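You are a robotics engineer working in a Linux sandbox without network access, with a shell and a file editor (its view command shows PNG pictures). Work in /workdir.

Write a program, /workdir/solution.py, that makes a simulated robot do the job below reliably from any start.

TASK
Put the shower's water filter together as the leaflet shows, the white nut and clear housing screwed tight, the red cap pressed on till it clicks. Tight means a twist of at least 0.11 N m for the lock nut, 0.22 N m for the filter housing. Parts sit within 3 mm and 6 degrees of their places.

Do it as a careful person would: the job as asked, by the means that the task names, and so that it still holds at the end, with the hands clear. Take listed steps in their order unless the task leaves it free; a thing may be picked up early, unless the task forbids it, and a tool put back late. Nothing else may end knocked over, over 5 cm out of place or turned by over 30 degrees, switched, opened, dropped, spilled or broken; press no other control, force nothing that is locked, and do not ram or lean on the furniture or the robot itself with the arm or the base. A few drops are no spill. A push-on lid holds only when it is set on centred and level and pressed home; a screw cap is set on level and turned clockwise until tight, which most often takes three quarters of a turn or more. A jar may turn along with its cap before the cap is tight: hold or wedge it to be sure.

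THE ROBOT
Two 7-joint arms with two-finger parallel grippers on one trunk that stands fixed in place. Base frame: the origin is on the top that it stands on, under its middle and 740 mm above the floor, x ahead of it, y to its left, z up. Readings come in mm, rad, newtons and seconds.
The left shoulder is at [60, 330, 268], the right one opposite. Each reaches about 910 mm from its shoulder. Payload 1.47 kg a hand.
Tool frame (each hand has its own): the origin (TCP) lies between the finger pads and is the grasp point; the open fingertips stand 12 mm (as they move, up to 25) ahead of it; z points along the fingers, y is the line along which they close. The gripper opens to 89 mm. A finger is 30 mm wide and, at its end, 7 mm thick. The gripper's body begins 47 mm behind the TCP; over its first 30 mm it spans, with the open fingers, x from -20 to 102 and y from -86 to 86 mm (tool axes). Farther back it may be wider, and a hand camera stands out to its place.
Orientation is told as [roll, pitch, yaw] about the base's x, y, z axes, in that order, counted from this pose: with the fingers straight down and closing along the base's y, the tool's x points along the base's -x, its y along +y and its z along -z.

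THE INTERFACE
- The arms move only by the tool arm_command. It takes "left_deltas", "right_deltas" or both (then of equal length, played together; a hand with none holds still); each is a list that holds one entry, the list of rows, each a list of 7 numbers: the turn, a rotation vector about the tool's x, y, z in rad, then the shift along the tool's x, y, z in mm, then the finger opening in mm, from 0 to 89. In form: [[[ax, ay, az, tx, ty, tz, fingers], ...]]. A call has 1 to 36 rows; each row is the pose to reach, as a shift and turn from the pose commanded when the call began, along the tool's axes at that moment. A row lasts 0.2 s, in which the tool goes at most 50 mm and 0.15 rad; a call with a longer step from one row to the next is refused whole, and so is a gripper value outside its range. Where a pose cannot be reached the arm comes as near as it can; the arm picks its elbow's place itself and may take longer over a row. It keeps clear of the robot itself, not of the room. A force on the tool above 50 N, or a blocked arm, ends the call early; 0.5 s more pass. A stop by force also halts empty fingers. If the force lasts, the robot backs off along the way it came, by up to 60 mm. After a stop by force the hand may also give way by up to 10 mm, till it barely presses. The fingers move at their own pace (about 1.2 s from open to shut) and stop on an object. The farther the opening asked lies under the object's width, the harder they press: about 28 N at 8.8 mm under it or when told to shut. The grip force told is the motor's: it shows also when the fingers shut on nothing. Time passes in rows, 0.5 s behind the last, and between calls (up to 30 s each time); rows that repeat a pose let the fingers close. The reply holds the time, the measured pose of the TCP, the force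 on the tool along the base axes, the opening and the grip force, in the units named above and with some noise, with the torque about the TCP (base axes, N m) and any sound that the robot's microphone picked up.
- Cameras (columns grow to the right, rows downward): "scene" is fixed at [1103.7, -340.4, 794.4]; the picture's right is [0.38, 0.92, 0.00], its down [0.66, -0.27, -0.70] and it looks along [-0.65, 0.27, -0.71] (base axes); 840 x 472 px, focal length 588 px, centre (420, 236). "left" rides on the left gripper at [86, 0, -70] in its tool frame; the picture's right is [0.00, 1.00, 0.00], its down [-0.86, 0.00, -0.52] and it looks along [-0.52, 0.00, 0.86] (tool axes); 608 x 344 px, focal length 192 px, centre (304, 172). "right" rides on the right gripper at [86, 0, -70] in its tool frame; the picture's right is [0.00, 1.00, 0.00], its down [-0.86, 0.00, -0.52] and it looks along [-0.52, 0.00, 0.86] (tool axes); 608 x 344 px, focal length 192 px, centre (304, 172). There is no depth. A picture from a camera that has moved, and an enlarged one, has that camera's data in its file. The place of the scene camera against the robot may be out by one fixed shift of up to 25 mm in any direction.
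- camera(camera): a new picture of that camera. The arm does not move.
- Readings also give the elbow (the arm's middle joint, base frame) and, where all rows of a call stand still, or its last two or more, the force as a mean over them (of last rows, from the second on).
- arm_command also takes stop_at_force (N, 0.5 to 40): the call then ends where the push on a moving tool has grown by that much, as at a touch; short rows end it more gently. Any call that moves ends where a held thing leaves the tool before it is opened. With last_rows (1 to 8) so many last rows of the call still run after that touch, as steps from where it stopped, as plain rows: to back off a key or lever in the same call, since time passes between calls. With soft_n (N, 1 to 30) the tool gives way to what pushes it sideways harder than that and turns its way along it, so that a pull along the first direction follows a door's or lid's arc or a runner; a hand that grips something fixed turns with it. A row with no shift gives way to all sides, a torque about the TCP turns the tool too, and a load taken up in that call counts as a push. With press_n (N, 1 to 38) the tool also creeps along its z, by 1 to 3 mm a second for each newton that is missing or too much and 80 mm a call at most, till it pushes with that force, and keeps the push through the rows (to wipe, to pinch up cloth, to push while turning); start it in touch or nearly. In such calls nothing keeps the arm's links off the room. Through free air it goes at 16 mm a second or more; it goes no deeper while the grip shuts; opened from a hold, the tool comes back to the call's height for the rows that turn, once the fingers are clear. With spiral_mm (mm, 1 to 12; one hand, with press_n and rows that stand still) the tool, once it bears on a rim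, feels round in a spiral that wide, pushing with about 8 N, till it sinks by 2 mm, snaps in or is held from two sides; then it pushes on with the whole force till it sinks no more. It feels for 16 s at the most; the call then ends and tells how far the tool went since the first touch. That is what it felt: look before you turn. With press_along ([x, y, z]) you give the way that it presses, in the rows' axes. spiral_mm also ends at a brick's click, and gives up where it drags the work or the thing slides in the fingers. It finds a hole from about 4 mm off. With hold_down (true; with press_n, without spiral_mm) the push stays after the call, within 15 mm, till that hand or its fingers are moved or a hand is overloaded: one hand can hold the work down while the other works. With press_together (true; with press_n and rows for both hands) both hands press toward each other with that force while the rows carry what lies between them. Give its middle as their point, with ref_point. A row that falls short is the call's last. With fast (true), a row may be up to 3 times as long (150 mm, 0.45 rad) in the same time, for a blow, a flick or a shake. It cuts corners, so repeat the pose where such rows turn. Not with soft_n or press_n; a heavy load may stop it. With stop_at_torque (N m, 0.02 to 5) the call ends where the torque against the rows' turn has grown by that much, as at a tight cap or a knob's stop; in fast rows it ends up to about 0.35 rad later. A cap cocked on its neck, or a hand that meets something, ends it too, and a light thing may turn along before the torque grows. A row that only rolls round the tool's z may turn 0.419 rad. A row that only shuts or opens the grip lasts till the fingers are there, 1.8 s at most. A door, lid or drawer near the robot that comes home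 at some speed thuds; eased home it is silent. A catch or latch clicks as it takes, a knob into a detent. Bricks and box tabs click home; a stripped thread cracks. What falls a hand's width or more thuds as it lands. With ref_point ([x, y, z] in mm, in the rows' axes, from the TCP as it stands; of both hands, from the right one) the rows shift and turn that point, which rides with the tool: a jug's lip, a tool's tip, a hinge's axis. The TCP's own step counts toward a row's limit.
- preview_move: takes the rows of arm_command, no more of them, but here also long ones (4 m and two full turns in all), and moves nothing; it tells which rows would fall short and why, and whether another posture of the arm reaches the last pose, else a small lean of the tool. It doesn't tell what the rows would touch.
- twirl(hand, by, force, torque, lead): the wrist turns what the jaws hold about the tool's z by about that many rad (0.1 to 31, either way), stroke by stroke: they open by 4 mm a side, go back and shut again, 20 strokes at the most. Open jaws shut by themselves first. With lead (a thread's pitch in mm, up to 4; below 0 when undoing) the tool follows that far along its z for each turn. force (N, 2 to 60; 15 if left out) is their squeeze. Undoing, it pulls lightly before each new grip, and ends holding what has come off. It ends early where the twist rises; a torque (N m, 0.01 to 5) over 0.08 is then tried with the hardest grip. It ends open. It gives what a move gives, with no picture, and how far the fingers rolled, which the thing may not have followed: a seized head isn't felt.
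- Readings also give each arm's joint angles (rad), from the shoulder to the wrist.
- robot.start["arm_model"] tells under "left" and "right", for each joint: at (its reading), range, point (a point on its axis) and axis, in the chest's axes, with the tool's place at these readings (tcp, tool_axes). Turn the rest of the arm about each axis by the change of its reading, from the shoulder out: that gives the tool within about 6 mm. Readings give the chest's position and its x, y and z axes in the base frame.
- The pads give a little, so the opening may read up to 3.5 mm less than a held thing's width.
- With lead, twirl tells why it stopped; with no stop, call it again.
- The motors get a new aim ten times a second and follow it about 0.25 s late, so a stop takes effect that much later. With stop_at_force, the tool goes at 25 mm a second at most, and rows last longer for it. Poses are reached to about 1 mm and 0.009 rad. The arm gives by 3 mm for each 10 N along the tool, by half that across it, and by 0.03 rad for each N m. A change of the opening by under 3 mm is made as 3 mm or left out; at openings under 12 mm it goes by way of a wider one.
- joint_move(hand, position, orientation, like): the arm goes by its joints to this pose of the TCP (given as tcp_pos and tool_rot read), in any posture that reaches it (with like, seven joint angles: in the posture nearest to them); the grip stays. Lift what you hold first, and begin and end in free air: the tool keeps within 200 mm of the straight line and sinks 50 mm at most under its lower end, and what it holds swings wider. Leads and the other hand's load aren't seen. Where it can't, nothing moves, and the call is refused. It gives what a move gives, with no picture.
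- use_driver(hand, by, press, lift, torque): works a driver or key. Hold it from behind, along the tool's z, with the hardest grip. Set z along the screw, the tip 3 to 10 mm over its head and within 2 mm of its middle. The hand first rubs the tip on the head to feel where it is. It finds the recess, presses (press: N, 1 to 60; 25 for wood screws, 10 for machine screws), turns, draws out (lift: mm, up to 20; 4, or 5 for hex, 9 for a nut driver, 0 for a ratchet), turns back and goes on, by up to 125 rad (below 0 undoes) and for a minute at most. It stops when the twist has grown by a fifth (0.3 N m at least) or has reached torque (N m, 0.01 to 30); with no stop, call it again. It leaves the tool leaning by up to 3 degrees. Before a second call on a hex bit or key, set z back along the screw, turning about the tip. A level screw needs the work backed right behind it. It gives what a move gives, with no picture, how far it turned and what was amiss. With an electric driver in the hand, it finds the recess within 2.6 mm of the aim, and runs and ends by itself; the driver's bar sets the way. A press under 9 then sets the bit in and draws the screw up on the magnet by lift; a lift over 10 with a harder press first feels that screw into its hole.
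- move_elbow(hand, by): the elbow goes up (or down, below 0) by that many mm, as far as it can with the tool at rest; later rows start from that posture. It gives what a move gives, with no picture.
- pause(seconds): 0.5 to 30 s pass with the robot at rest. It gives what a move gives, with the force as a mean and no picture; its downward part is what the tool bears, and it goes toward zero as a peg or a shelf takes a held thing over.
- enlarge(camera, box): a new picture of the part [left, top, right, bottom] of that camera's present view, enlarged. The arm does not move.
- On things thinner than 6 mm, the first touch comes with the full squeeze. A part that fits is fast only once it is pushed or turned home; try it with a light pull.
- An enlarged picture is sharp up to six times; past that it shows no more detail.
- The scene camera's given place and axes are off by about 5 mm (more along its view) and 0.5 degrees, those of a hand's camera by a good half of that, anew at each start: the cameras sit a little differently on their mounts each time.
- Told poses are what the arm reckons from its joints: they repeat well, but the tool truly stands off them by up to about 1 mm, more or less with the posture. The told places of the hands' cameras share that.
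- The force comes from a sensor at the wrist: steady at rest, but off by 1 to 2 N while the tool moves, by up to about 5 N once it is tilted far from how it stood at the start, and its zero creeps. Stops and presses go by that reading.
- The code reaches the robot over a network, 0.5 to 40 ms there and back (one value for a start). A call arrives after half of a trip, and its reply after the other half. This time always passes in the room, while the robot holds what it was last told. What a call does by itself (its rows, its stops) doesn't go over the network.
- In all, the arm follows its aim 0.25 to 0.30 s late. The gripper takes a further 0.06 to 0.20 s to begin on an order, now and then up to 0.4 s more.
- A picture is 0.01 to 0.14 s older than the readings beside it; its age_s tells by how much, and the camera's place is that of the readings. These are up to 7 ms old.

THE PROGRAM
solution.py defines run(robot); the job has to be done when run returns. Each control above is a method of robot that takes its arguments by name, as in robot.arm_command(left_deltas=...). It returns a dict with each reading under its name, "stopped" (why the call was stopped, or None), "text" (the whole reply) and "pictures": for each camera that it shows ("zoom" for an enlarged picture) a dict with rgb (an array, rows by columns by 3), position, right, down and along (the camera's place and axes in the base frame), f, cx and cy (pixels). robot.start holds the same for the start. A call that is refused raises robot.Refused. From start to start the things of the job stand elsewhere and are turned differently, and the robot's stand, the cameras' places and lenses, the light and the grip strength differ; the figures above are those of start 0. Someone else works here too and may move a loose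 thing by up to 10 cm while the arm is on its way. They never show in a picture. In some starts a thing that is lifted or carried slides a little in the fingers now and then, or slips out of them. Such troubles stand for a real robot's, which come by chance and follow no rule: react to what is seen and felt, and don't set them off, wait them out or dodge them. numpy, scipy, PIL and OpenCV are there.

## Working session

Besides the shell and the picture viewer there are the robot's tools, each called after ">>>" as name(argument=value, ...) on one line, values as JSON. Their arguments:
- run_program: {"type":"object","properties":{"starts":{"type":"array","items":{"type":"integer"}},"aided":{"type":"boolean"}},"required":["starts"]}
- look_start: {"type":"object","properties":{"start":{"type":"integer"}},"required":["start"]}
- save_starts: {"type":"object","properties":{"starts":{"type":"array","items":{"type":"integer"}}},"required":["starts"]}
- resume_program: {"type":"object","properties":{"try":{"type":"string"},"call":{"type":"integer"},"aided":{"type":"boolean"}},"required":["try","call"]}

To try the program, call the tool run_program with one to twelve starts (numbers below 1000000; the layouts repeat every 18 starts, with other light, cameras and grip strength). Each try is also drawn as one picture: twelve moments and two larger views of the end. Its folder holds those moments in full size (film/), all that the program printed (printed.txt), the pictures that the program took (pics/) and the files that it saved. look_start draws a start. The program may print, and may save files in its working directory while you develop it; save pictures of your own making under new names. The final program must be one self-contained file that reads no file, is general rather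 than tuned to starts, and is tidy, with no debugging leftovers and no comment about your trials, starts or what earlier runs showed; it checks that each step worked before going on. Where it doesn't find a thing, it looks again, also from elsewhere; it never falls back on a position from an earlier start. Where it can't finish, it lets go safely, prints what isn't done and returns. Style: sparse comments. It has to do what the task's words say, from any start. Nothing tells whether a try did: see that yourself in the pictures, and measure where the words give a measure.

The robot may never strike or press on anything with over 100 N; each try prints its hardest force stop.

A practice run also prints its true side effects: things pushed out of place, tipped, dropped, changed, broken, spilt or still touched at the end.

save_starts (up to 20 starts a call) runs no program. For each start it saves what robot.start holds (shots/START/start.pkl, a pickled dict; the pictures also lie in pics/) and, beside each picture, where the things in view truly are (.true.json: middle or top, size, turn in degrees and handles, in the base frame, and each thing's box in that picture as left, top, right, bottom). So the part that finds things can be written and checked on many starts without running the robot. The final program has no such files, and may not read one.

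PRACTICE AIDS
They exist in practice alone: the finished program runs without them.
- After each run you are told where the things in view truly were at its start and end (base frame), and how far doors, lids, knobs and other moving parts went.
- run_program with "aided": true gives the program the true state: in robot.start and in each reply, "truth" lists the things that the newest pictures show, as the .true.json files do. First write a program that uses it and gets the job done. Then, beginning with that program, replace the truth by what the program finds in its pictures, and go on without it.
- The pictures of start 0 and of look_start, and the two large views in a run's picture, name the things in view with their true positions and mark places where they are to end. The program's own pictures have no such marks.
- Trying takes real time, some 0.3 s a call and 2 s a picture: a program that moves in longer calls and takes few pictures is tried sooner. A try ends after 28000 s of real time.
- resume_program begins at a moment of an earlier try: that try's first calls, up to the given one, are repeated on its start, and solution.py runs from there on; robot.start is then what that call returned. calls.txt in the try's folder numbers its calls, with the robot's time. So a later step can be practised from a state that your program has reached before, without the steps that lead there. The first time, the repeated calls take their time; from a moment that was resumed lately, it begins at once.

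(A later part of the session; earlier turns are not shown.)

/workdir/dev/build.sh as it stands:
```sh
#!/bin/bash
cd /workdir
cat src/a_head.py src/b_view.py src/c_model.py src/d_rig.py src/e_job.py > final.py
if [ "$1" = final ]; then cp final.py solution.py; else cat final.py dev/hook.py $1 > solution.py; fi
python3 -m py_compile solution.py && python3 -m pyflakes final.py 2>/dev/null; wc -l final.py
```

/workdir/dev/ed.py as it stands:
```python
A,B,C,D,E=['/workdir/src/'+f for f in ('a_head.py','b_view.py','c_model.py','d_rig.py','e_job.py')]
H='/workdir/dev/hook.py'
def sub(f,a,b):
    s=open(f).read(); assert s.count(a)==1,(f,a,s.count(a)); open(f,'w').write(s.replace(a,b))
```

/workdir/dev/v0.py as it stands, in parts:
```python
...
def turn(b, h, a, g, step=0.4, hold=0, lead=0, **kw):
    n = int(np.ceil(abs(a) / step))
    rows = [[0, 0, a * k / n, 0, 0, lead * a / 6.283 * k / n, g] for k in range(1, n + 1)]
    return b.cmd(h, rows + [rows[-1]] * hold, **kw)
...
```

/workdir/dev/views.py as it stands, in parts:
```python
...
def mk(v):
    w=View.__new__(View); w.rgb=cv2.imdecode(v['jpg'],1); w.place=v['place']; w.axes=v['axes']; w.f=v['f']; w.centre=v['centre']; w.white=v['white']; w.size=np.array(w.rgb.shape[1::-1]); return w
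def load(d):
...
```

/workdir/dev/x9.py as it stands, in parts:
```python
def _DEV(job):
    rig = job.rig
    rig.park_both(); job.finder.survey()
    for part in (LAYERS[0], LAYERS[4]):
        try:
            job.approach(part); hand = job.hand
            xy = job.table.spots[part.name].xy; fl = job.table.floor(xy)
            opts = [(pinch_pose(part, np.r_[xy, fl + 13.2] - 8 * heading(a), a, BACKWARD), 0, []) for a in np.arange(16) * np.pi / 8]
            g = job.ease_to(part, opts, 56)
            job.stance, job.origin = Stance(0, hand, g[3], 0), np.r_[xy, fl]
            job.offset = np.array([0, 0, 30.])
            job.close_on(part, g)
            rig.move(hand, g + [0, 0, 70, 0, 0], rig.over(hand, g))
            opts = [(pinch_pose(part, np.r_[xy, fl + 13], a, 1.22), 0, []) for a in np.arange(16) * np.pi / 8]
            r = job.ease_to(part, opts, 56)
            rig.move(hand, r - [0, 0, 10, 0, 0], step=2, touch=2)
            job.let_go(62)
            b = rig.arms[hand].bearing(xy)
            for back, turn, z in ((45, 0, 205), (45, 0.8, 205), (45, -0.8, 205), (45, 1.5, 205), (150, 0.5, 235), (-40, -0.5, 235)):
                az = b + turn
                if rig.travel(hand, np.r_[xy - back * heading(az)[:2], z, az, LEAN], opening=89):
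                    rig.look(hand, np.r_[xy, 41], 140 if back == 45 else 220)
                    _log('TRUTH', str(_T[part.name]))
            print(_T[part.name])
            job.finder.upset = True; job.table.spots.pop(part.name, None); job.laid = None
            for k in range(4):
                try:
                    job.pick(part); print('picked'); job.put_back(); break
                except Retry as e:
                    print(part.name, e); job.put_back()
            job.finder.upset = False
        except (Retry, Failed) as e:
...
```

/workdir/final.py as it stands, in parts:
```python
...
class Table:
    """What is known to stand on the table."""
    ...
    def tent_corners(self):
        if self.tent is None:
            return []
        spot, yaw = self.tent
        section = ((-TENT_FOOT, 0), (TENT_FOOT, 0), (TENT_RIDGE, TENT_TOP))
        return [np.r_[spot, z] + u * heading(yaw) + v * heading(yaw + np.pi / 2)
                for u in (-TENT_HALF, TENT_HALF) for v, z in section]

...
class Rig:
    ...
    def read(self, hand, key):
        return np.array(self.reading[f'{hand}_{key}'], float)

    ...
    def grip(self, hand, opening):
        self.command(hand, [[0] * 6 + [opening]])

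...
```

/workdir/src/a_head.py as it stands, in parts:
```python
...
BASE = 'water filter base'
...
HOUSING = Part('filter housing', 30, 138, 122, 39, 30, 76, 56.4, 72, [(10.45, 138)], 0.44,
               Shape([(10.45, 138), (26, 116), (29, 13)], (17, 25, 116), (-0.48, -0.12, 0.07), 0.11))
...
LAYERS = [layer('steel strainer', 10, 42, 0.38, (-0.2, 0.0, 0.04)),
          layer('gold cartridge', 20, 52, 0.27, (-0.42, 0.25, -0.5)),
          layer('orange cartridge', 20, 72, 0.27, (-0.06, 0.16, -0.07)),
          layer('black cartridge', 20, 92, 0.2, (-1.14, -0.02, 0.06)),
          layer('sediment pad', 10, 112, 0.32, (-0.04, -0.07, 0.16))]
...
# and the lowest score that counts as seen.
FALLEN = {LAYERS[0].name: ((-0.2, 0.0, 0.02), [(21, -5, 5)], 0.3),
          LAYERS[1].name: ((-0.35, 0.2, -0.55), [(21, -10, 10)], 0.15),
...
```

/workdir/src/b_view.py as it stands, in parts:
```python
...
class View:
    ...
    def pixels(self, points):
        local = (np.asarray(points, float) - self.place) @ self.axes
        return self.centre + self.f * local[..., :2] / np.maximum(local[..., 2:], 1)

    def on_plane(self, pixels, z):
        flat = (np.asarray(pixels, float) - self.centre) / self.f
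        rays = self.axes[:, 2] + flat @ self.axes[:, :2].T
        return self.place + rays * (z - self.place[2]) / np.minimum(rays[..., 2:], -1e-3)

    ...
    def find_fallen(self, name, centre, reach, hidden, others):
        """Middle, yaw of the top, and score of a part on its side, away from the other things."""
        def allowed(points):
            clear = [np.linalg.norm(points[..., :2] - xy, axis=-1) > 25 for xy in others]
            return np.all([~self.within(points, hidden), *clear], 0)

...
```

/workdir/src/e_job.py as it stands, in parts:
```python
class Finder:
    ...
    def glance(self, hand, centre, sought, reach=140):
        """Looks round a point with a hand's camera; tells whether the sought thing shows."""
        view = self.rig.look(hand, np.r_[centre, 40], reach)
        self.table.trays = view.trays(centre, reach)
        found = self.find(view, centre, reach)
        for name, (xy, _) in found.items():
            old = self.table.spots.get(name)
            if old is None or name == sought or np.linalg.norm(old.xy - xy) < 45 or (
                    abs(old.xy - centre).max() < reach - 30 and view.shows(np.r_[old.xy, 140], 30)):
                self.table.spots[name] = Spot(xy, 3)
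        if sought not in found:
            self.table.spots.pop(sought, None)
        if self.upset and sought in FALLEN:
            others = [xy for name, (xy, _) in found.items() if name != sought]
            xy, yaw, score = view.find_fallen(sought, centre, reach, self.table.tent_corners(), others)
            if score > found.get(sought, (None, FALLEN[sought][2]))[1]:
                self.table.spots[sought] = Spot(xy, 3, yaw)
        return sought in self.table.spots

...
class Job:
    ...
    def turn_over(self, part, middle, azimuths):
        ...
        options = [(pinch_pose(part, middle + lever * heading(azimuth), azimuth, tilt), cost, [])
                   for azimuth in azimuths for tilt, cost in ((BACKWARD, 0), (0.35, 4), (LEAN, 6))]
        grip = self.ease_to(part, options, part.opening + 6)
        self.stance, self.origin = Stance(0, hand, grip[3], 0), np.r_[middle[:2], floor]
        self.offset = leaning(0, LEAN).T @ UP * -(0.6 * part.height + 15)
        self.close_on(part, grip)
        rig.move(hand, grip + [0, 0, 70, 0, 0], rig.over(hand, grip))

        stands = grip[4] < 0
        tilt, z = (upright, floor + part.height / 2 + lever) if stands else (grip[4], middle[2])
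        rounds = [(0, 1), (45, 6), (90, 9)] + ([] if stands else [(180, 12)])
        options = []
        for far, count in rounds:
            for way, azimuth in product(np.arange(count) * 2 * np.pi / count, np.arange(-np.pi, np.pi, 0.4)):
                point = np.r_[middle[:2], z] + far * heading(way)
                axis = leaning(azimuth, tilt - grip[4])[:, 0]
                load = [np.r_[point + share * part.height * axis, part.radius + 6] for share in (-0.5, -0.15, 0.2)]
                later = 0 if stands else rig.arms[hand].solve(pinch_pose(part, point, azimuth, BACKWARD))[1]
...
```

```bash
cd /workdir; cat > /tmp/p.py <<'EOF'
from ed import *
sub(A,"((-0.2, 0.0, 0.02), [(21, -5, 5)], 0.3)","((-0.05, 0.01, 0.03), [(21, -5, 5)], 0.19)")
sub(E,"""            others = [xy for name, (xy, _) in found.items() if name != sought]
""","""            others = [(xy, 25) for name, (xy, _) in found.items() if name != sought]
            others += [(view.on_plane(view.pixels(np.r_[spot.xy, z]), 20)[:2], 38) for z in range(0, 150, 20)
                       for name, spot in self.table.spots.items() if name in {BASE, HOUSING.name} - {sought}]
""")
sub(B,"clear = [np.linalg.norm(points[..., :2] - xy, axis=-1) > 25 for xy in others]","clear = [np.linalg.norm(points[..., :2] - xy, axis=-1) > room for xy, room in others]")
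sub(E,"""        stands = grip[4] < 0
""","""        # A layer is flat enough to settle on its face after half of the turn.
        stands = grip[4] < (0.5 if part in LAYERS else 0)
""")
EOF
cd dev && PYTHONPATH=. python3 /tmp/p.py; cd ..; dev/build.sh dev/x9.py; cat > /tmp/q.py <<'EOF'
import sys; sys.path.insert(0,'/workdir/dev')
from views import *
for d,P,Bs,Hs,T in (('050_start2',[498,-134],[460,-3],[503,324],([246,164],92)),('050_start8',[319,-133],[484,-112],[772,-160],([703,127],16)),('050_start6',[332,-145],[485,-145],[763,-153],([708,145],-6))):
    L=open(f'/workdir/runs/{d}/log.txt').read().split('\n'); V={v['pic']:v for v in pickle.load(open(f'/workdir/runs/{d}/V.pkl','rb'))}
    tb=Table([np.zeros(2)]*2); tb.tent=(np.array(T[0],float),np.radians(T[1])); on=False; out=''
    for l in L:
        if 'pick steel' in l: on=True
        if 'nowhere' in l: on=False
        m=re.search(r'\. pic (\d+)',l)
        if m: n=int(m.group(1))
        if on and ' find -> ' in l: found=[np.array([float(a),float(b)]) for a,b in re.findall(r':\[\[([-\d.]+), ([-\d.]+)\]',l)]
        if on and 'find_fallen' in l:
            w=mk(V[n]); o=[(x,25) for x in found]+[(w.on_plane(w.pixels(np.r_[c,z]),20)[:2],38) for z in range(0,150,20) for c in (Bs,Hs)]
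            r=w.find_fallen(LAYERS[0].name,V[n]['point'][:2],220,tb.tent_corners(),o)
            out+=f"{'*' if np.linalg.norm(r[0]-P)<8 else ''}{r[0].round().astype(int).tolist()}{r[2]:.2f} "
    print(d,out)
EOF
python3 /tmp/q.py
```

```text
1470 final.py
050_start2 [439, -347]0.13 [407, -539]0.12 [640, -188]0.10 [468, 176]0.16 *[496, -133]0.18 [550, -47]0.13 [409, 168]0.23 [557, 82]0.11 [497, -126]0.21 [379, 19]0.20 *[499, -128]0.26 [459, 190]0.18 *[499, -135]0.24 
050_start8 *[319, -135]0.10 [444, -215]0.12 [643, -144]0.25 [430, 93]0.16 [293, 8]0.15 [533, -37]0.08 [415, 158]0.11 [507, 179]0.08 [538, 258]0.13 [371, 264]0.13 *[317, -134]0.27 
050_start6 [114, -361]0.13 [557, -235]0.14 [443, -184]0.13 [541, -179]0.13 [430, 98]0.15 *[337, -145]0.23 [512, -4]0.10 [417, 153]0.10 [919, 394]0.05 [461, -110]0.12 [367, 276]0.12 *[330, -147]0.21 [557, -234]0.15 
```

```bash
cd /workdir; python3 - <<'EOF'
s=open('dev/x9.py').read()
s=s.replace("(LAYERS[0], LAYERS[4])","(LAYERS[0], LAYERS[1], LAYERS[4])").replace("((45, 0, 205), (45, 0.8, 205), (45, -0.8, 205), (45, 1.5, 205), (150, 0.5, 235), (-40, -0.5, 235))","((45, 0, 205),)")
s=s.replace("print(_T[part.name])","print(part.name, _T[part.name]['centre'], _T[part.name].get('tilt'))")
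open('dev/x9.py','w').write(s)
EOF
dev/build.sh dev/x9.py
```

```text
1470 final.py
```

>>> run_program(starts=[6,2,9,7], aided=true)

```text
start 6: the program ran to its end; ended at 459 s after 340 calls; force stops 0; side effects: none; picture: runs/051_start6/film.png
truly, at the start (base frame, mm): water filter base middle [485.0, -145.0, 69.0], turned 95.0 degrees; sealing ring middle [651.0, -209.0, 14.0], turned 90.0 degrees; steel strainer middle [326.0, -138.0, 9.0], turned 91.0 degrees; gold cartridge middle [197.0, -210.0, 14.0], turned 81.0 degrees; orange cartridge middle [251.0, -139.0, 14.0], turned 91.0 degrees; black cartridge middle [327.0, -218.0, 14.0], turned 91.0 degrees; sediment pad middle [176.0, -140.0, 9.0], turned 91.0 degrees; lock nut middle [627.0, -127.0, 12.0], turned 90.0 degrees; filter housing middle [763.0, -153.0, 73.0], turned 90.0 degrees; dust cap middle [690.0, -128.0, 12.0], turned 90.0 degrees; filter layer tray middle [251.0, -179.0, 7.0], turned 1.0 degrees; filter leaflet middle [708.0, 145.0, 133.0], turned -6.0 degrees; small red t-shirt middle [296.0, 146.0, 11.0], its own corners (two of the hem, then the upper outer ends) [[269.0, 255.0, 12.0], [343.0, 255.0, 8.0], [362.0, 176.0, 9.0], [231.0, 174.0, 11.0]], the middle of its top edge [291.0, 258.0, 8.0], 27% lying open; filter housing tray middle [701.0, -173.0, 7.0], turned 0.0 degrees
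truly, at the end (base frame, mm): water filter base middle [485.0, -145.0, 69.0], turned 95.0 degrees; sealing ring middle [651.0, -209.0, 14.0], turned 90.0 degrees; steel strainer middle [332.0, -148.0, 24.0], turned 0.0 degrees; gold cartridge middle [253.0, -220.0, 14.0], turned 78.0 degrees; orange cartridge middle [251.0, -139.0, 14.0], turned 91.0 degrees; black cartridge middle [327.0, -218.0, 14.0], turned 91.0 degrees; sediment pad middle [198.0, -50.0, 5.0], turned -22.0 degrees; lock nut middle [627.0, -127.0, 12.0], turned 90.0 degrees; filter housing middle [763.0, -153.0, 73.0], turned 90.0 degrees; dust cap middle [690.0, -128.0, 12.0], turned 90.0 degrees; filter layer tray middle [251.0, -179.0, 7.0], turned 1.0 degrees; small red t-shirt middle [296.0, 146.0, 11.0], its own corners (two of the hem, then the upper outer ends) [[269.0, 255.0, 12.0], [343.0, 255.0, 8.0], [362.0, 176.0, 9.0], [231.0, 174.0, 11.0]], the middle of its top edge [291.0, 258.0, 8.0], 27% lying open
steel strainer [332.0, -148.0, 24.0] 90
steel strainer no way to reach there was found
steel strainer no way to reach there was found
steel strainer no way to reach there was found
steel strainer no way to reach there was found
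gold cartridge the fingers did not close well on the gold cartridge
sediment pad [176.0, -147.0, 24.0] 90
sediment pad the sediment pad lay on its side
picked
t 458.7 real 922 cpu 29

start 2: the program ran to its end; ended at 424 s after 223 calls; force stops 0; side effects: none; picture: runs/051_start2/film.png
truly, at the start (base frame, mm): water filter base middle [460.0, -3.0, 69.0], turned -50.0 degrees; sealing ring middle [551.0, 208.0, 14.0], turned 176.0 degrees; steel strainer middle [490.0, -125.0, 9.0], turned 180.0 degrees; gold cartridge middle [570.0, -216.0, 14.0], turned -9.0 degrees; orange cartridge middle [490.0, -200.0, 14.0], turned 180.0 degrees; black cartridge middle [570.0, -125.0, 14.0], turned 180.0 degrees; sediment pad middle [636.0, -292.0, 5.0], turned 132.0 degrees; lock nut middle [469.0, 189.0, 12.0], turned 176.0 degrees; filter housing middle [503.0, 324.0, 73.0], turned 176.0 degrees; dust cap middle [473.0, 252.0, 12.0], turned 176.0 degrees; filter leaflet middle [246.0, 164.0, 133.0], turned 92.0 degrees; filter housing tray middle [519.0, 260.0, 7.0], turned 86.0 degrees; filter layer tray middle [530.0, -200.0, 7.0], turned 90.0 degrees; small red t-shirt middle [204.0, -154.0, 11.0], its own corners (two of the hem, then the upper outer ends) [[95.0, -181.0, 12.0], [95.0, -107.0, 8.0], [174.0, -88.0, 9.0], [176.0, -219.0, 11.0]], the middle of its top edge [92.0, -159.0, 8.0], 27% lying open
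truly, at the end (base frame, mm): water filter base middle [460.0, -3.0, 69.0], turned -50.0 degrees; sealing ring middle [551.0, 208.0, 14.0], turned 176.0 degrees; steel strainer middle [498.0, -135.0, 9.0], turned 162.0 degrees; gold cartridge middle [511.0, -276.0, 14.0], turned -124.0 degrees; orange cartridge middle [489.0, -200.0, 14.0], turned 180.0 degrees; black cartridge middle [570.0, -125.0, 14.0], turned 180.0 degrees; sediment pad middle [682.0, -284.0, 5.0], turned -126.0 degrees; lock nut middle [469.0, 189.0, 12.0], turned 176.0 degrees; filter housing middle [503.0, 324.0, 73.0], turned 176.0 degrees; dust cap middle [473.0, 252.0, 12.0], turned 176.0 degrees; filter layer tray middle [529.0, -200.0, 7.0], turned 90.0 degrees
steel strainer [498.0, -135.0, 24.0] 90
steel strainer the steel strainer lay on its side
picked
gold cartridge [566.0, -212.0, 24.0] 90
gold cartridge the gold cartridge lay on its side
gold cartridge the gold cartridge is no longer under the hand
picked
sediment pad [643.0, -284.0, 20.0] 90
sediment pad the sediment pad lay on its side
picked
t 424.0 real 684 cpu 52

start 9: the program ran to its end; ended at 469 s after 238 calls; force stops 0; side effects: none; picture: runs/051_start9/film.png
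truly, at the start (base frame, mm): water filter base middle [489.0, -164.0, 69.0], turned -176.0 degrees; sealing ring middle [652.0, -206.0, 14.0], turned 89.0 degrees; steel strainer middle [330.0, -160.0, 9.0], turned 86.0 degrees; gold cartridge middle [195.0, -236.0, 14.0], turned -7.0 degrees; orange cartridge middle [255.0, -154.0, 14.0], turned 86.0 degrees; black cartridge middle [324.0, -239.0, 14.0], turned 86.0 degrees; sediment pad middle [180.0, -149.0, 9.0], turned 86.0 degrees; lock nut middle [628.0, -125.0, 12.0], turned 89.0 degrees; filter housing middle [765.0, -152.0, 73.0], turned 89.0 degrees; dust cap middle [691.0, -126.0, 12.0], turned 89.0 degrees; filter layer tray middle [252.0, -194.0, 7.0], turned -4.0 degrees; filter leaflet middle [710.0, 125.0, 133.0], turned -5.0 degrees; small red t-shirt middle [296.0, 146.0, 11.0], its own corners (two of the hem, then the upper outer ends) [[269.0, 255.0, 12.0], [343.0, 255.0, 8.0], [362.0, 176.0, 9.0], [231.0, 174.0, 11.0]], the middle of its top edge [291.0, 258.0, 8.0], 27% lying open
truly, at the end (base frame, mm): water filter base middle [489.0, -164.0, 69.0], turned -176.0 degrees; sealing ring middle [652.0, -206.0, 14.0], turned 89.0 degrees; steel strainer middle [318.0, -170.0, 24.0], turned 0.0 degrees; gold cartridge middle [348.0, -331.0, 10.0], turned 31.0 degrees; orange cartridge middle [252.0, -159.0, 14.0], turned 86.0 degrees; black cartridge middle [322.0, -243.0, 14.0], turned 86.0 degrees; sediment pad middle [203.0, -71.0, 5.0], turned 127.0 degrees; lock nut middle [628.0, -125.0, 12.0], turned 89.0 degrees; filter housing middle [765.0, -152.0, 73.0], turned 89.0 degrees; dust cap middle [691.0, -126.0, 12.0], turned 89.0 degrees; filter layer tray middle [249.0, -199.0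, 7.0], turned -4.0 degrees
steel strainer [321.0, -166.0, 24.0] 90
steel strainer the steel strainer is nowhere to be seen
gold cartridge [194.0, -235.0, 24.0] 90
gold cartridge the gold cartridge lay on its side
gold cartridge the gold cartridge lay on its side
picked
sediment pad [182.0, -164.0, 24.0] 90
sediment pad the sediment pad lay on its side
picked
t 468.8 real 779 cpu 76

start 7: the program ran to its end; ended at 333 s after 180 calls; force stops 0; side effects: none; picture: runs/051_start7/film.png
truly, at the start (base frame, mm): water filter base middle [465.0, -114.0, 69.0], turned -41.0 degrees; sealing ring middle [650.0, -213.0, 14.0], turned 87.0 degrees; steel strainer middle [327.0, -166.0, 9.0], turned 89.0 degrees; gold cartridge middle [239.0, -264.0, 14.0], turned -119.0 degrees; orange cartridge middle [252.0, -165.0, 14.0], turned 89.0 degrees; black cartridge middle [326.0, -246.0, 14.0], turned 89.0 degrees; sediment pad middle [161.0, -183.0, 9.0], turned 123.0 degrees; lock nut middle [629.0, -131.0, 12.0], turned 87.0 degrees; filter housing middle [765.0, -161.0, 73.0], turned 87.0 degrees; dust cap middle [692.0, -133.0, 12.0], turned 87.0 degrees; filter leaflet middle [626.0, 80.0, 133.0], turned 1.0 degrees; small red t-shirt middle [296.0, 146.0, 11.0], its own corners (two of the hem, then the upper outer ends) [[269.0, 255.0, 12.0], [343.0, 255.0, 8.0], [362.0, 176.0, 9.0], [231.0, 174.0, 11.0]], the middle of its top edge [291.0, 258.0, 8.0], 27% lying open; filter layer tray middle [252.0, -205.0, 7.0], turned -1.0 degrees; filter housing tray middle [702.0, -179.0, 7.0], turned -3.0 degrees
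truly, at the end (base frame, mm): water filter base middle [465.0, -114.0, 69.0], turned -41.0 degrees; sealing ring middle [650.0, -213.0, 14.0], turned 87.0 degrees; steel strainer middle [417.0, -177.0, 5.0], turned -142.0 degrees; gold cartridge middle [240.0, -263.0, 14.0], turned -115.0 degrees; orange cartridge middle [253.0, -163.0, 14.0], turned 89.0 degrees; black cartridge middle [326.0, -244.0, 14.0], turned 89.0 degrees; sediment pad middle [169.0, -177.0, 24.0], turned 90.0 degrees; lock nut middle [629.0, -131.0, 12.0], turned 87.0 degrees; filter housing middle [765.0, -161.0, 73.0], turned 87.0 degrees; dust cap middle [692.0, -133.0, 12.0], turned 87.0 degrees
steel strainer [326.0, -175.0, 24.0] 90
steel strainer the steel strainer lay on its side
picked
gold cartridge the fingers did not close well on the gold cartridge
sediment pad [169.0, -177.0, 24.0] 90
sediment pad the sediment pad is nowhere to be seen
t 332.9 real 579 cpu 70
```

```bash
cd /workdir; F='grep -v preview\|park\|pickings\|first_reached\|TRUTH\|truth'; echo "== 6"; awk '/TRUTH.*steel/{f=1} /no way/{print; exit} f' runs/051_start6/log.txt | $F | sed 's/ j \[[^]]*\]//; s/ M [-0-9.]*//' | cut -c1-190 | head -40; for s in 9 7; do echo "== $s"; awk '/TRUTH/{f=1} /nowhere/{f=0} f' runs/051_start$s/log.txt | grep "find_fallen\|nowhere\| pick " | sed 's/.*-> //; s/.* pick/\npick/' | tr '\n' ' '; echo; done
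```

```text
== 6
  79.8 #43 pick steel strainer
  79.8 #43  approach steel strainer
  79.8 #43   glance left [331.52, -150.79] steel strainer 220
  79.8 #44      . pic 13 {camera:left, box:[34,22,574,327]} 
  79.8 #44    find -> {orange ca:[[250.52, -139.79],0.555], gold cart:[[196.52, -211.79],0.482], black car:[[327.52, -218.79],0.331], water fil:[[485.52, -142.79],0.199]}
  79.8 #44    find_fallen -> [[111.52, -346.79],-0.040,0.197]
  79.8 #44   <- glance True
  79.8 #48   swing left [143.09, -308.99, 205.0, -2.27, 0.7]
  85.3 #49      . arm l 6  [302.500,-97.500,389.800] F [0.100,-0.300,-0.600] w 89.000  
  85.3 #49   <- swing False
  85.3 #49   travel -> False
  85.3 #53   swing left [154.14, -322.11, 205.0, -2.62, 0.7]
  85.3 #53   <- swing False
  85.3 #53   travel -> False
  85.3 #57   swing left [160.02, -338.22, 205.0, -2.97, 0.7]
  85.3 #57   <- swing False
  85.3 #57   travel -> False
  89.5 #59      . arm l 16  [278.700,529.900,389.300] F [0.100,-0.100,-0.100] w 89.000  
  89.5 #59    travel -> True
  89.5 #61   swing right [154.55, -370.75, 205.0, 2.63, 0.7]
  95.3 #62      . joi r 0 {like:[0.611,-0.923,-0.625,2.175..7]} [154.800,-370.900,390.000] F [0.900,-0.200,1.200] w 89.000  
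  95.3 #62   <- swing True
  95.3 #63   travel -> False
 102.1 #65      . arm r 24  [280.100,-529.900,390.100] F [0.300,-0.300,-0.100] w 89.000  
 102.1 #65    travel -> True
 102.1 #69   swing left [128.21, -300.46, 205.0, -1.92, 0.7]
 104.8 #70      . joi l 0 {like:[1.384,0.101,-0.008,1.719..7]} [128.000,-300.500,390.100] F [0.500,-0.400,-0.800] w 89.000  
 104.8 #70   <- swing True
 104.8 #71   travel -> False
 110.0 #73      . arm l 23  [281.200,530.100,386.100] F [0.100,0.200,-0.100] w 89.000  
 110.0 #73    travel -> True
 110.0 #77   swing right [160.15, -354.55, 205.0, 2.98, 0.7]
 116.0 #78      . joi r 0 {like:[-1.265,-0.918,0.623,2.173..7]} [160.200,-355.100,390.100] F [-0.400,-0.600,0.900] w 89.000  
 116.0 #78   <- swing True
 116.0 #79   travel -> False
 116.0 #81   swing right [143.72, -384.05, 205.0, 2.28, 0.7]
 121.8 #82      . joi r 0 {like:[0.398,-0.992,-0.642,2.198..7]} [143.400,-383.900,390.100] F [1.500,0.300,1.300] w 89.000  
 121.8 #82   <- swing True
 121.8 #83   travel -> False
 121.8 #87   swing right [160.02, -338.22, 205.0, -2.97, 0.7]
== 9
 pick steel strainer [[459.76, 46.29],1.990,0.190] [[445.8, -188.93],1.800,0.137] [[575.18, -93.01],1.300,0.186] [[433.3, 101.08],2.250,0.118] [[221.14, 8.95],2.710,0.225] [[187.14, 118.95],1.000,0.097] [[207.97, 62.0],1.160,0.130] [[414.8, 151.93],1.310,0.102] [[921.18, 393.01],0.290,0.043] [[450.3, -153.08],3.030,0.125] [[367.14, 274.05],2.000,0.148] [[406.97, 80.0],1.650,0.177] 
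== 7
```

```bash
cd /workdir; ls; wc -l src/*.py; cat dev/build.sh; grep -n "FALLEN" src/*.py
```

```text
__pycache__
dev
final.py
pics
runs
shots
solution.py
src
start0
  150 src/a_head.py
  251 src/b_view.py
  168 src/c_model.py
  227 src/d_rig.py
  674 src/e_job.py
 1470 total
#!/bin/bash
cd /workdir
cat src/a_head.py src/b_view.py src/c_model.py src/d_rig.py src/e_job.py > final.py
if [ "$1" = final ]; then cp final.py solution.py; else cat final.py dev/hook.py $1 > solution.py; fi
python3 -m py_compile solution.py && python3 -m pyflakes final.py 2>/dev/null; wc -l final.py
src/a_head.py:62:FALLEN = {LAYERS[0].name: ((-0.05, 0.01, 0.03), [(21, -5, 5)], 0.19),
src/b_view.py:162:        colour, cylinders, _ = FALLEN[name]
src/e_job.py:55:        if self.upset and sought in FALLEN:
src/e_job.py:60:            if score > found.get(sought, (None, FALLEN[sought][2]))[1]:
```

```bash
cd /workdir; cat src/a_head.py src/b_view.py
```

```text
"""Puts the shower filter together: ring, five layers, lock nut, housing, cap.

Units are mm, rad, N and N m, in the robot's base frame. Every part is round, so it
is found by matching its circles and its colour in pictures flattened onto level planes.
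"""
from collections import namedtuple
from contextlib import suppress
from copy import copy
from itertools import product

import cv2
import numpy as np
from scipy.optimize import least_squares
from scipy.spatial.transform import Rotation

HANDS = ('right', 'left')
UP = np.array([0.0, 0.0, 1.0])
TOOL_AT_ZERO = np.diag([-1.0, 1.0, -1.0])

# circles: (radius, height over the foot). band: (inner radius, outer radius, height) of a
# patch whose colour is (lightness, red - green, blue - green), in logs against the table.
# least: the lowest score that counts as seen.
Shape = namedtuple('Shape', 'circles band colour least')
# Heights of the foot: mouth where it meets what it goes onto, rest where it is let go, seat
# when finished. depth: the fingers' ends over the foot. edges: circles for close measuring.
# sure: the lowest score at which it counts as being on the filter.
Part = namedtuple('Part', 'name radius height mouth rest seat opening width depth edges sure shape')
# Twists: seated ends the light turning, aim is tried for under the push, tight must be reached.
Thread = namedtuple('Thread', 'pitch grip_z opening push seated aim tight')
Stance = namedtuple('Stance', 'cost hand azimuth side')
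# yaw: for a part on its side, the direction of its top.
Spot = namedtuple('Spot', 'xy doubt yaw', defaults=[None])


def layer(name, height, seat, sure, colour):
    shape = Shape([(6.4, height), (21.05, height)], (8.5, 20.5, height), colour, 0.17)
    edges = [(r, height) for r in (6.4, 19.45, 21.05)]
    return Part(name, 21.05, height, 137, seat, seat, 54, 41.7, 2.7 if height < 15 else 6, edges, sure, shape)


BASE = 'water filter base'
FLANGE, TIP = (33.7, 5), (5.3, 137)
BOSS_TOP, RING_WALL, CAP_BORE = 41.6, 26.4, 10.6
BASE_SHAPE = Shape([FLANGE, (28.4, 23), (23.6, BOSS_TOP), TIP], (10, 22, BOSS_TOP), (0.05, 0.02, 0.02), 0.11)
RING = Part('sealing ring', 28.7, 6, 50, 41.5, 24, 16, 4.7, 0.5, [(24.1, 3), (28.7, 3)], 0.22,
            Shape([(24.1, 3), (28.7, 3)], (25.4, 27.4, 3), (-1.25, -0.06, 0.04), 0.17))
NUT = Part('lock nut', 14.2, 16, 137, 134, 122, 42, 28.2, 5, [(6.1, 16), (14, 16)], 0.38,
           Shape([(6.1, 16), (14, 16)], (7.5, 13, 16), (0.12, 0.01, 0.02), 0.25))
HOUSING = Part('filter housing', 30, 138, 122, 39, 30, 76, 56.4, 72, [(10.45, 138)], 0.44,
               Shape([(10.45, 138), (26, 116), (29, 13)], (17, 25, 116), (-0.48, -0.12, 0.07), 0.11))
CAP = Part('dust cap', 13.4, 16, 168, 156, 155, 42, 26.6, 5, [(13.15, 16)], 0.3,
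           Shape([(13.15, 16)], (0, 12, 16), (-0.55, 0.75, -0.03), 0.2))
LAYERS = [layer('steel strainer', 10, 42, 0.38, (-0.2, 0.0, 0.04)),
          layer('gold cartridge', 20, 52, 0.27, (-0.42, 0.25, -0.5)),
          layer('orange cartridge', 20, 72, 0.27, (-0.06, 0.16, -0.07)),
          layer('black cartridge', 20, 92, 0.2, (-1.14, -0.02, 0.06)),
          layer('sediment pad', 10, 112, 0.32, (-0.04, -0.07, 0.16))]
PARTS = [RING, *LAYERS, NUT, HOUSING, CAP]
TINT, STEEL = (-0.5, -0.15, 0.1), (-0.55, 0.02, -0.01)
# What shows of a part on its side: its colour, cylinders (radius, from, to) along its axis,
# and the lowest score that counts as seen.
FALLEN = {LAYERS[0].name: ((-0.05, 0.01, 0.03), [(21, -5, 5)], 0.19),
          LAYERS[1].name: ((-0.35, 0.2, -0.55), [(21, -10, 10)], 0.15),
          LAYERS[2].name: ((-0.37, 0.53, -0.35), [(21, -10, 10)], 0.15),
          LAYERS[3].name: ((-0.85, 0.01, 0.06), [(21, -10, 10)], 0.2),
          LAYERS[4].name: ((-0.42, -0.3, 0.38), [(21, -5, 5)], 0.12),
          NUT.name: ((0.05, 0.02, 0.02), [(14, -8, 8)], 0.2),
          CAP.name: ((-0.75, 0.77, -0.03), [(13.2, -8, 8)], 0.2),
          HOUSING.name: (TINT, [(27.5, -55, 53), (29, -69, -55), (10.5, 55, 69)], 0.1)}
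THREADS = {NUT.name: Thread(2, 156, 42, 19, 0.05, 0.17, 0.125),
           HOUSING.name: Thread(3, 135, 70, 28, 0.08, 0.31, 0.25)}

# At this lean the tube passes the palm, and the hand's camera looks straight down.
LEAN = 0.7
# The farthest lean the other way that keeps that camera off the table.
BACKWARD = -0.35
HIGH = 390
TABLE_MIDDLE = np.array([470.0, 0.0])
TRAY_FLOOR, TRAY_RIM, RACK_TOP = 4, 13, 11

# The leaflet is a tent: half its width, its front and back foot, and its ridge.
TENT_HALF, TENT_FOOT, TENT_RIDGE, TENT_TOP = 210, 96.5, 52, 265
TENT_DOUBT = 30
# Its drawings: across, share of the way up, colour.
DRAWINGS = [(-152, 0.47, (-0.75, 0.55, -0.3)), (-51, 0.48, (-1.2, 0.0, 0.05)),
            (50, 0.47, (-0.7, -0.35, 0.4)), (151, 0.77, (-0.7, 0.25, -0.5)),
            (-49, 0.19, (-0.95, 0.75, 0.0)), (152, 0.16, (-0.85, 0.8, 0.0)),
            (50, 0.19, (-0.3, -0.08, 0.06)), (-152, 0.67, (-0.65, 0.0, 0.02))]
PAPER = (0.05, 0.04, -0.02)


class Failed(Exception):
    """The job cannot go on."""


class Retry(Exception):
    """This attempt at a part went wrong; another may work."""


def rotation(rpy):
    return Rotation.from_euler('xyz', rpy).as_matrix() @ TOOL_AT_ZERO


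def turned(vector):
    return Rotation.from_rotvec(vector).as_matrix()


def heading(azimuth):
    return np.array([np.cos(azimuth), np.sin(azimuth), 0.0])


def leaning(azimuth, tilt):
    """Tool axes with the camera toward the azimuth and the fingers leaning that way."""
    x = np.cos(tilt) * heading(azimuth) + np.sin(tilt) * UP
    z = np.sin(tilt) * heading(azimuth) - np.cos(tilt) * UP
    return np.stack([x, np.cross(z, x), z], 1)


def wrap(angle):
    return (angle + np.pi) % (2 * np.pi) - np.pi


def alike(one, other, angle):
    return (one.hand, one.side) == (other.hand, other.side) and abs(wrap(one.azimuth - other.azimuth)) < angle


def lifted(circles, dz):
    return [(r, z + dz) for r, z in circles]


def raised(shape, dz):
    inner, outer, z = shape.band
    return shape._replace(circles=lifted(shape.circles, dz), band=(inner, outer, z + dz))


def stack_shape(done):
    """The base with these parts on it."""
    if len(done) < 2:
        return BASE_SHAPE
    shape = raised(done[-1].shape, done[-1].seat)
    return shape._replace(circles=shape.circles + [FLANGE], least=0.11)


def stack_top(done):
    """The highest circles on the filter's axis."""
    if done and done[-1].seat + done[-1].height > TIP[1]:
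        return lifted(done[-1].edges, done[-1].seat)
    return [TIP]


def tones(logs):
    return np.stack([logs.mean(-1), logs[..., 0] - logs[..., 1], logs[..., 2] - logs[..., 1]], -1)


def misfit(seen, colour):
    """Squared colour distance; about 1 is still the same colour."""
    slack = 0.09 + 0.3 * np.hypot(colour[1], colour[2])
    slacks = (0.6, slack, 0.035) if colour == TINT else (0.45, slack, slack)
    return (((seen - np.float32(colour)) / np.float32(slacks)) ** 2).sum(-1)


class View:
    """A picture with its camera."""

    def __init__(self, picture, white=None):
        self.rgb = picture['rgb']
        self.place = np.array(picture['position'], float)
        self.axes = np.array([picture['right'], picture['down'], picture['along']], float).T
        self.f = picture['f']
        self.centre = np.array([picture['cx'], picture['cy']], float)
        self.size = np.array(self.rgb.shape[1::-1])
        self.white = self.table_colour() if white is None else white

    def remounted(self, tool, error):
        """The same picture, its camera shifted and turned by an error given in the tool's axes."""
        view = copy(self)
        view.place = self.place + tool @ error[:3]
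        view.axes = turned(tool @ error[3:]) @ self.axes
        return view

    def pixels(self, points):
        local = (np.asarray(points, float) - self.place) @ self.axes
        return self.centre + self.f * local[..., :2] / np.maximum(local[..., 2:], 1)

    def on_plane(self, pixels, z):
        flat = (np.asarray(pixels, float) - self.centre) / self.f
        rays = self.axes[:, 2] + flat @ self.axes[:, :2].T
        return self.place + rays * (z - self.place[2]) / np.minimum(rays[..., 2:], -1e-3)

    def shows(self, points, border=0):
        pixels = self.pixels(points)
        return ((pixels > border) & (pixels < self.size - border)).all(-1)

    def table_colour(self):
        pixels = np.mgrid[2:self.size[0]:4, 2:self.size[1]:4].reshape(2, -1).T
        x, y, _ = self.on_plane(pixels, 0).T
        logs = np.log(self.rgb[pixels[:, 1], pixels[:, 0]] + 12.0)
        pale = np.ptp(logs, axis=1) < 0.4
        near = pale & (x > 50) & (x < 800) & (abs(y) < 400)
        logs = logs[near if near.sum() > 100 else pale]
        return np.median(logs[logs.mean(1) >= np.percentile(logs.mean(1), 30)], 0)

    def grid(self, centre, z, cells, step):
        ticks = np.arange(-cells, cells + 1) * step
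        x, y = np.meshgrid(centre[0] + ticks, centre[1] + ticks, indexing='ij')
        return np.stack([x, y, np.full_like(x, z)], -1)

    def plane(self, centre, z, cells, step):
        """Log colours on a level square, rows along x and columns along y."""
        pixels = (self.pixels(self.grid(centre, z, cells, step)) - 0.5).astype(np.float32)
        scale = step * self.f / np.linalg.norm([centre[0], centre[1], z] - self.place)
        image = cv2.GaussianBlur(self.rgb.astype(np.float32), (0, 0), max(0.8, 0.6 * scale))
        image = cv2.remap(image, pixels[..., 0], pixels[..., 1], cv2.INTER_LINEAR,
                          borderMode=cv2.BORDER_REPLICATE)
        return np.log(image + 12) - np.float32(self.white)

    def edges(self, centre, z, cells, step, by_tint=False):
        """Edge strength on a level square, times the cosine and the sine of twice the edge's normal."""
        logs = self.plane(centre, z, cells, step)
        if by_tint:
            logs = cv2.GaussianBlur(tones(logs), (0, 0), 1.5 / step) * np.float32([0.3, 4, 20])
        gx, gy = (cv2.Sobel(logs, -1, a, 1 - a, scale=1 / 8 / step) for a in (0, 1))
        xx, xy, yy = (np.einsum('ijk,ijk->ij', a, b) / 3 for a, b in ((gx, gx), (gx, gy), (gy, gy)))
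        weight = 1 / np.sqrt(xx + yy + 0.03 ** 2) / (np.sqrt(xx + yy) + 0.15)
        return (xx - yy) * weight, 2 * xy * weight

    def circle_scores(self, centre, circles, cells, step, samples=60):
        """For each axis position on a square, how well edges run along all the circles."""
        total = np.zeros((2 * cells + 1,) * 2, np.float32)
        for z in {z for _, z in circles}:
            radii = [r for r, height in circles if height == z]
            middle = cells + int(max(radii) / step) + 3
            even, odd = self.edges(centre, z, middle, step)
            for r in radii:
                score = np.zeros_like(total)
                for a in (np.arange(samples) + 0.3) * 2 * np.pi / samples:
                    i, j = (middle + round(r * f(a) / step) for f in (np.cos, np.sin))
                    window = np.s_[i - cells:i + cells + 1, j - cells:j + cells + 1]
                    score += float(np.cos(2 * a)) * even[window] + float(np.sin(2 * a)) * odd[window]
                total += np.log(np.maximum(score / samples, 0) + 0.05)
        return np.exp(total / len(circles)) - 0.05

    def colour_penalty(self, centre, shape, cells=0, step=0.5):
        inner, outer, z = shape.band
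        half = int(outer / step) + 1
        r = np.hypot(*np.mgrid[-half:half + 1, -half:half + 1]) * step
        band = np.float32((r >= inner) & (r <= outer))
        means = cv2.filter2D(self.plane(centre, z, cells + half, step), -1, band / band.sum())
        return 0.06 * np.minimum(misfit(tones(means[half:-half, half:-half]), shape.colour), 8)

    def fit(self, centre, circles, reach):
        """The best axis position within reach of the centre, and its score."""
        centre = np.array(centre[:2], float)
        for cells, step in ((round(reach / 0.4), 0.4), (6, 0.1)):
            scores = self.circle_scores(centre, circles, cells, step)
            centre += (np.array(np.unravel_index(scores.argmax(), scores.shape)) - cells) * step
        return centre, float(scores.max())

    def fit_level(self, centre, circles, lifts, reach):
        """The same for circles that may stand higher by any of the lifts, with the lift that suits best."""
        return max(((*self.fit(centre, lifted(circles, dz), reach), dz) for dz in lifts), key=lambda fit: fit[1])

    def dark_side(self, centre, radius, z):
        """The direction in which something dark covers a level circle, or None."""
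        light = self.plane(centre, z, 2 * radius, 0.5).mean(-1)
        ways = np.array([heading(angle)[:2] for angle in np.arange(72) * np.pi / 36])
        dark = ways[light[tuple(np.round(2 * radius * (1 + ways.T)).astype(int))] < np.median(light) - 0.7]
        return np.arctan2(*dark.sum(0)[::-1]) if len(dark) > 6 else None

    def find(self, shapes, centre, reach, hidden):
        """Position and score of those named shapes that show within reach of the centre."""
        step = 1.0 if reach < 300 else 1.4
        cells = round(reach / step)
        spots = self.grid(centre, 0, cells, step)
        maps = {}
        for name, shape in shapes.items():
            score = self.circle_scores(centre, shape.circles, cells, step, 40)
            score -= self.colour_penalty(centre, shape, cells, step)
            faces = spots + UP * shape.band[2]
            score[~self.shows(faces, 4) | self.within(faces, hidden)] = -1
            maps[name] = score
        found = {}
        while maps:
            name = max(maps, key=lambda key: maps[key].max())
            score = maps.pop(name)
            if score.max() < shapes[name].least:
                continue
            xy = spots[np.unravel_index(score.argmax(), score.shape)][:2]
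            found[name] = xy, float(score.max())
            face = self.pixels(np.r_[xy, shapes[name].band[2]])
            for other, score in maps.items():
                for point, gap in ((xy, 22), (self.on_plane(face, shapes[other].circles[0][1])[:2], 10)):
                    score[np.linalg.norm(spots[..., :2] - point, axis=-1) < gap] = -1
        return found

    def outline(self, cylinder, middles, yaw):
        """The four lines round a cylinder on its side, as they show on the level of its middle."""
        radius, *ends = cylinder
        along, eye = heading(yaw), (self.place - middles)[:, None]
        across = np.cross(along, eye)
        across /= np.linalg.norm(across, axis=-1, keepdims=True)
        arc = np.linspace(0.35, np.pi - 0.35, 6)[:, None]
        lines = [np.linspace(*ends, 6)[:, None] * along + side * radius * across for side in (-1, 1)]
        for end, outward in zip(ends, (-1, 1)):
            bulge = np.cross(across, along) * np.sign(outward * (end - eye @ along))[..., None]
            lines.append(end * along + radius * (np.cos(arc) * across + np.sin(arc) * bulge))
        lines = [line + (line - eye) * line[..., 2:] / (eye - line)[..., 2:] for line in lines]
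        return [(middles[:, None] + line)[..., :2] for line in lines]

    def fit_fallen(self, name, centre, reach, step, yaws, allowed):
        """The best middle, yaw of the top, and score for a part on its side."""
        colour, cylinders, _ = FALLEN[name]
        radius, start, _ = cylinders[0]
        cells, margin, z = round(reach / step), round(100 / step), radius + TRAY_FLOOR / 2
        even, odd = self.edges(centre, z, cells + margin, step, colour == TINT)
        back = Shape([], (0, 0.7 * min(-start, 30), z + radius - min(0.4 * radius, -0.8 * start)), colour, 0)
        middles, penalty = self.grid(centre, z, cells, step), self.colour_penalty(centre, back, cells, step)
        likely = (penalty < 0.12) & self.shows(middles, 4) & allowed(middles)
        middles, penalty = middles[likely], penalty[likely]
        best = (centre[:2], 0, -1)
        for yaw in yaws if likely.any() else ():
            logs = []
            for cylinder in cylinders:
                for line in self.outline(cylinder, middles, yaw):
                    cell = np.round(((line[:, 1:] + line[:, :-1]) / 2 - centre[:2]) / step) + cells + margin
                    cell = tuple(np.clip(cell, 0, len(even) - 1).astype(int).transpose(2, 0, 1))
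                    twice = 2 * np.arctan2(*np.diff(line, axis=1).transpose(2, 0, 1))
                    strength = (np.cos(twice) * even[cell] - np.sin(twice) * odd[cell]).mean(1)
                    logs.append(np.log(np.maximum(strength, 0) + 0.05))
            score = np.exp(np.mean(logs, 0)) - 0.05 - penalty
            if score.max() > best[2]:
                best = (middles[score.argmax(), :2], yaw, float(score.max()))
        return best

    def band_misfit(self, middle, yaw):
        """How unlike the steel band round its foot the housing looks there, if it lies that way."""
        flanks = [np.r_[middle, 51] - 61 * heading(yaw) + side * heading(yaw + np.pi / 2) for side in (-21, 21)]
        seen = tones(np.array([np.median(self.plane(flank, flank[2], 2, 1.5), (0, 1)) for flank in flanks]))
        return np.minimum((((seen - STEEL) / (0.25, 0.1, 0.1)) ** 2).sum(1), 6).sum()

    def find_fallen(self, name, centre, reach, hidden, others):
        """Middle, yaw of the top, and score of a part on its side, away from the other things."""
        def allowed(points):
            clear = [np.linalg.norm(points[..., :2] - xy, axis=-1) > room for xy, room in others]
            return np.all([~self.within(points, hidden), *clear], 0)

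        fine = np.linspace(-0.12, 0.12, 13)
        if name != HOUSING.name:
            xy, yaw, _ = self.fit_fallen(name, centre, reach, 2, np.arange(0, np.pi, 0.13), allowed)
            return self.fit_fallen(name, xy, 6, 1, yaw + fine, allowed)
        xy, yaw, _ = self.fit_fallen(name, centre, reach, 3.5, np.arange(0, 2 * np.pi, 0.09), allowed)
        fits = [self.fit_fallen(name, xy, 9, 1, yaw + turn + fine, allowed) for turn in (0, np.pi)]
        return min(fits, key=lambda fit: 0.06 * self.band_misfit(*fit[:2]) - fit[2])

    def within(self, points, corners):
        """Which points lie inside the outline that the corners have in the picture."""
        mask = np.zeros(self.rgb.shape[:2], np.uint8)
        if len(corners):
            outline = np.clip(self.pixels(corners), -2e4, 2e4).astype(np.int32)
            cv2.fillConvexPoly(mask, cv2.convexHull(outline), 1)
        column, row = np.clip(self.pixels(points), 0, self.size - 1).astype(int).transpose(2, 0, 1)
        return mask[row, column] > 0

    def trays(self, centre, reach):
        """Outlines of the teal trays' rims."""
        step = 1.0 if reach < 300 else 2.0
        cells = round(reach / step)
        light, red, blue = tones(self.plane(centre, TRAY_RIM, cells, step)).transpose(2, 0, 1)
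        spots = self.grid(centre, TRAY_RIM, cells, step)
        teal = (red < -0.2) & (blue < -0.5 * red - 0.04) & (blue > -0.2) & (light > -1.3)
        teal = cv2.morphologyEx(np.uint8(teal & self.shows(spots)), cv2.MORPH_OPEN, np.ones((3, 3)))
        outlines = []
        for contour in cv2.findContours(teal, cv2.RETR_EXTERNAL, cv2.CHAIN_APPROX_SIMPLE)[0]:
            if cv2.contourArea(contour) * step ** 2 > 2500:
                hull = cv2.approxPolyDP(cv2.convexHull(contour), 1.0, True)[:, 0]
                outlines.append(spots[hull[:, 1], hull[:, 0], :2])
        return outlines

    def leaflet(self, centre, reach, step=6.0):
        """Position, yaw and score of the leaflet, from the drawings on its face."""
        cells, pad = round(reach / step), int(240 / step)
        marks = [(u, v, colour, 1 / len(DRAWINGS)) for u, v, colour in DRAWINGS]
        marks += [(u, v, PAPER, 1 / 36) for u in (-190, -108, -92, 0, 100, 190) for v in (0.22, 0.45, 0.72)]
        likeness = {}
        for v, colour in {mark[1:3] for mark in marks}:
            like = np.exp(-0.5 * misfit(tones(self.plane(centre, v * TENT_TOP, cells + pad, step)), colour))
            like *= self.shows(self.grid(centre, v * TENT_TOP, cells + pad, step))
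            likeness[v, colour] = cv2.dilate(like, np.ones((3, 3))) * 0.5 + like * 0.5
        best = (None, None, 0)
        for yaw in np.arange(0, 2 * np.pi, 0.04):
            score = 0
            for u, v, colour, weight in marks:
                back = v * (TENT_FOOT + TENT_RIDGE) - TENT_FOOT
                i, j, _ = pad + np.round((u * heading(yaw) + back * heading(yaw + np.pi / 2)) / step).astype(int)
                score = score + weight * likeness[v, colour][i:i + 2 * cells + 1, j:j + 2 * cells + 1]
            if score.max() > best[2]:
                cell = np.array(np.unravel_index(score.argmax(), score.shape))
                best = (centre[:2] + (cell - cells) * step, yaw, float(score.max()))
        return best
```

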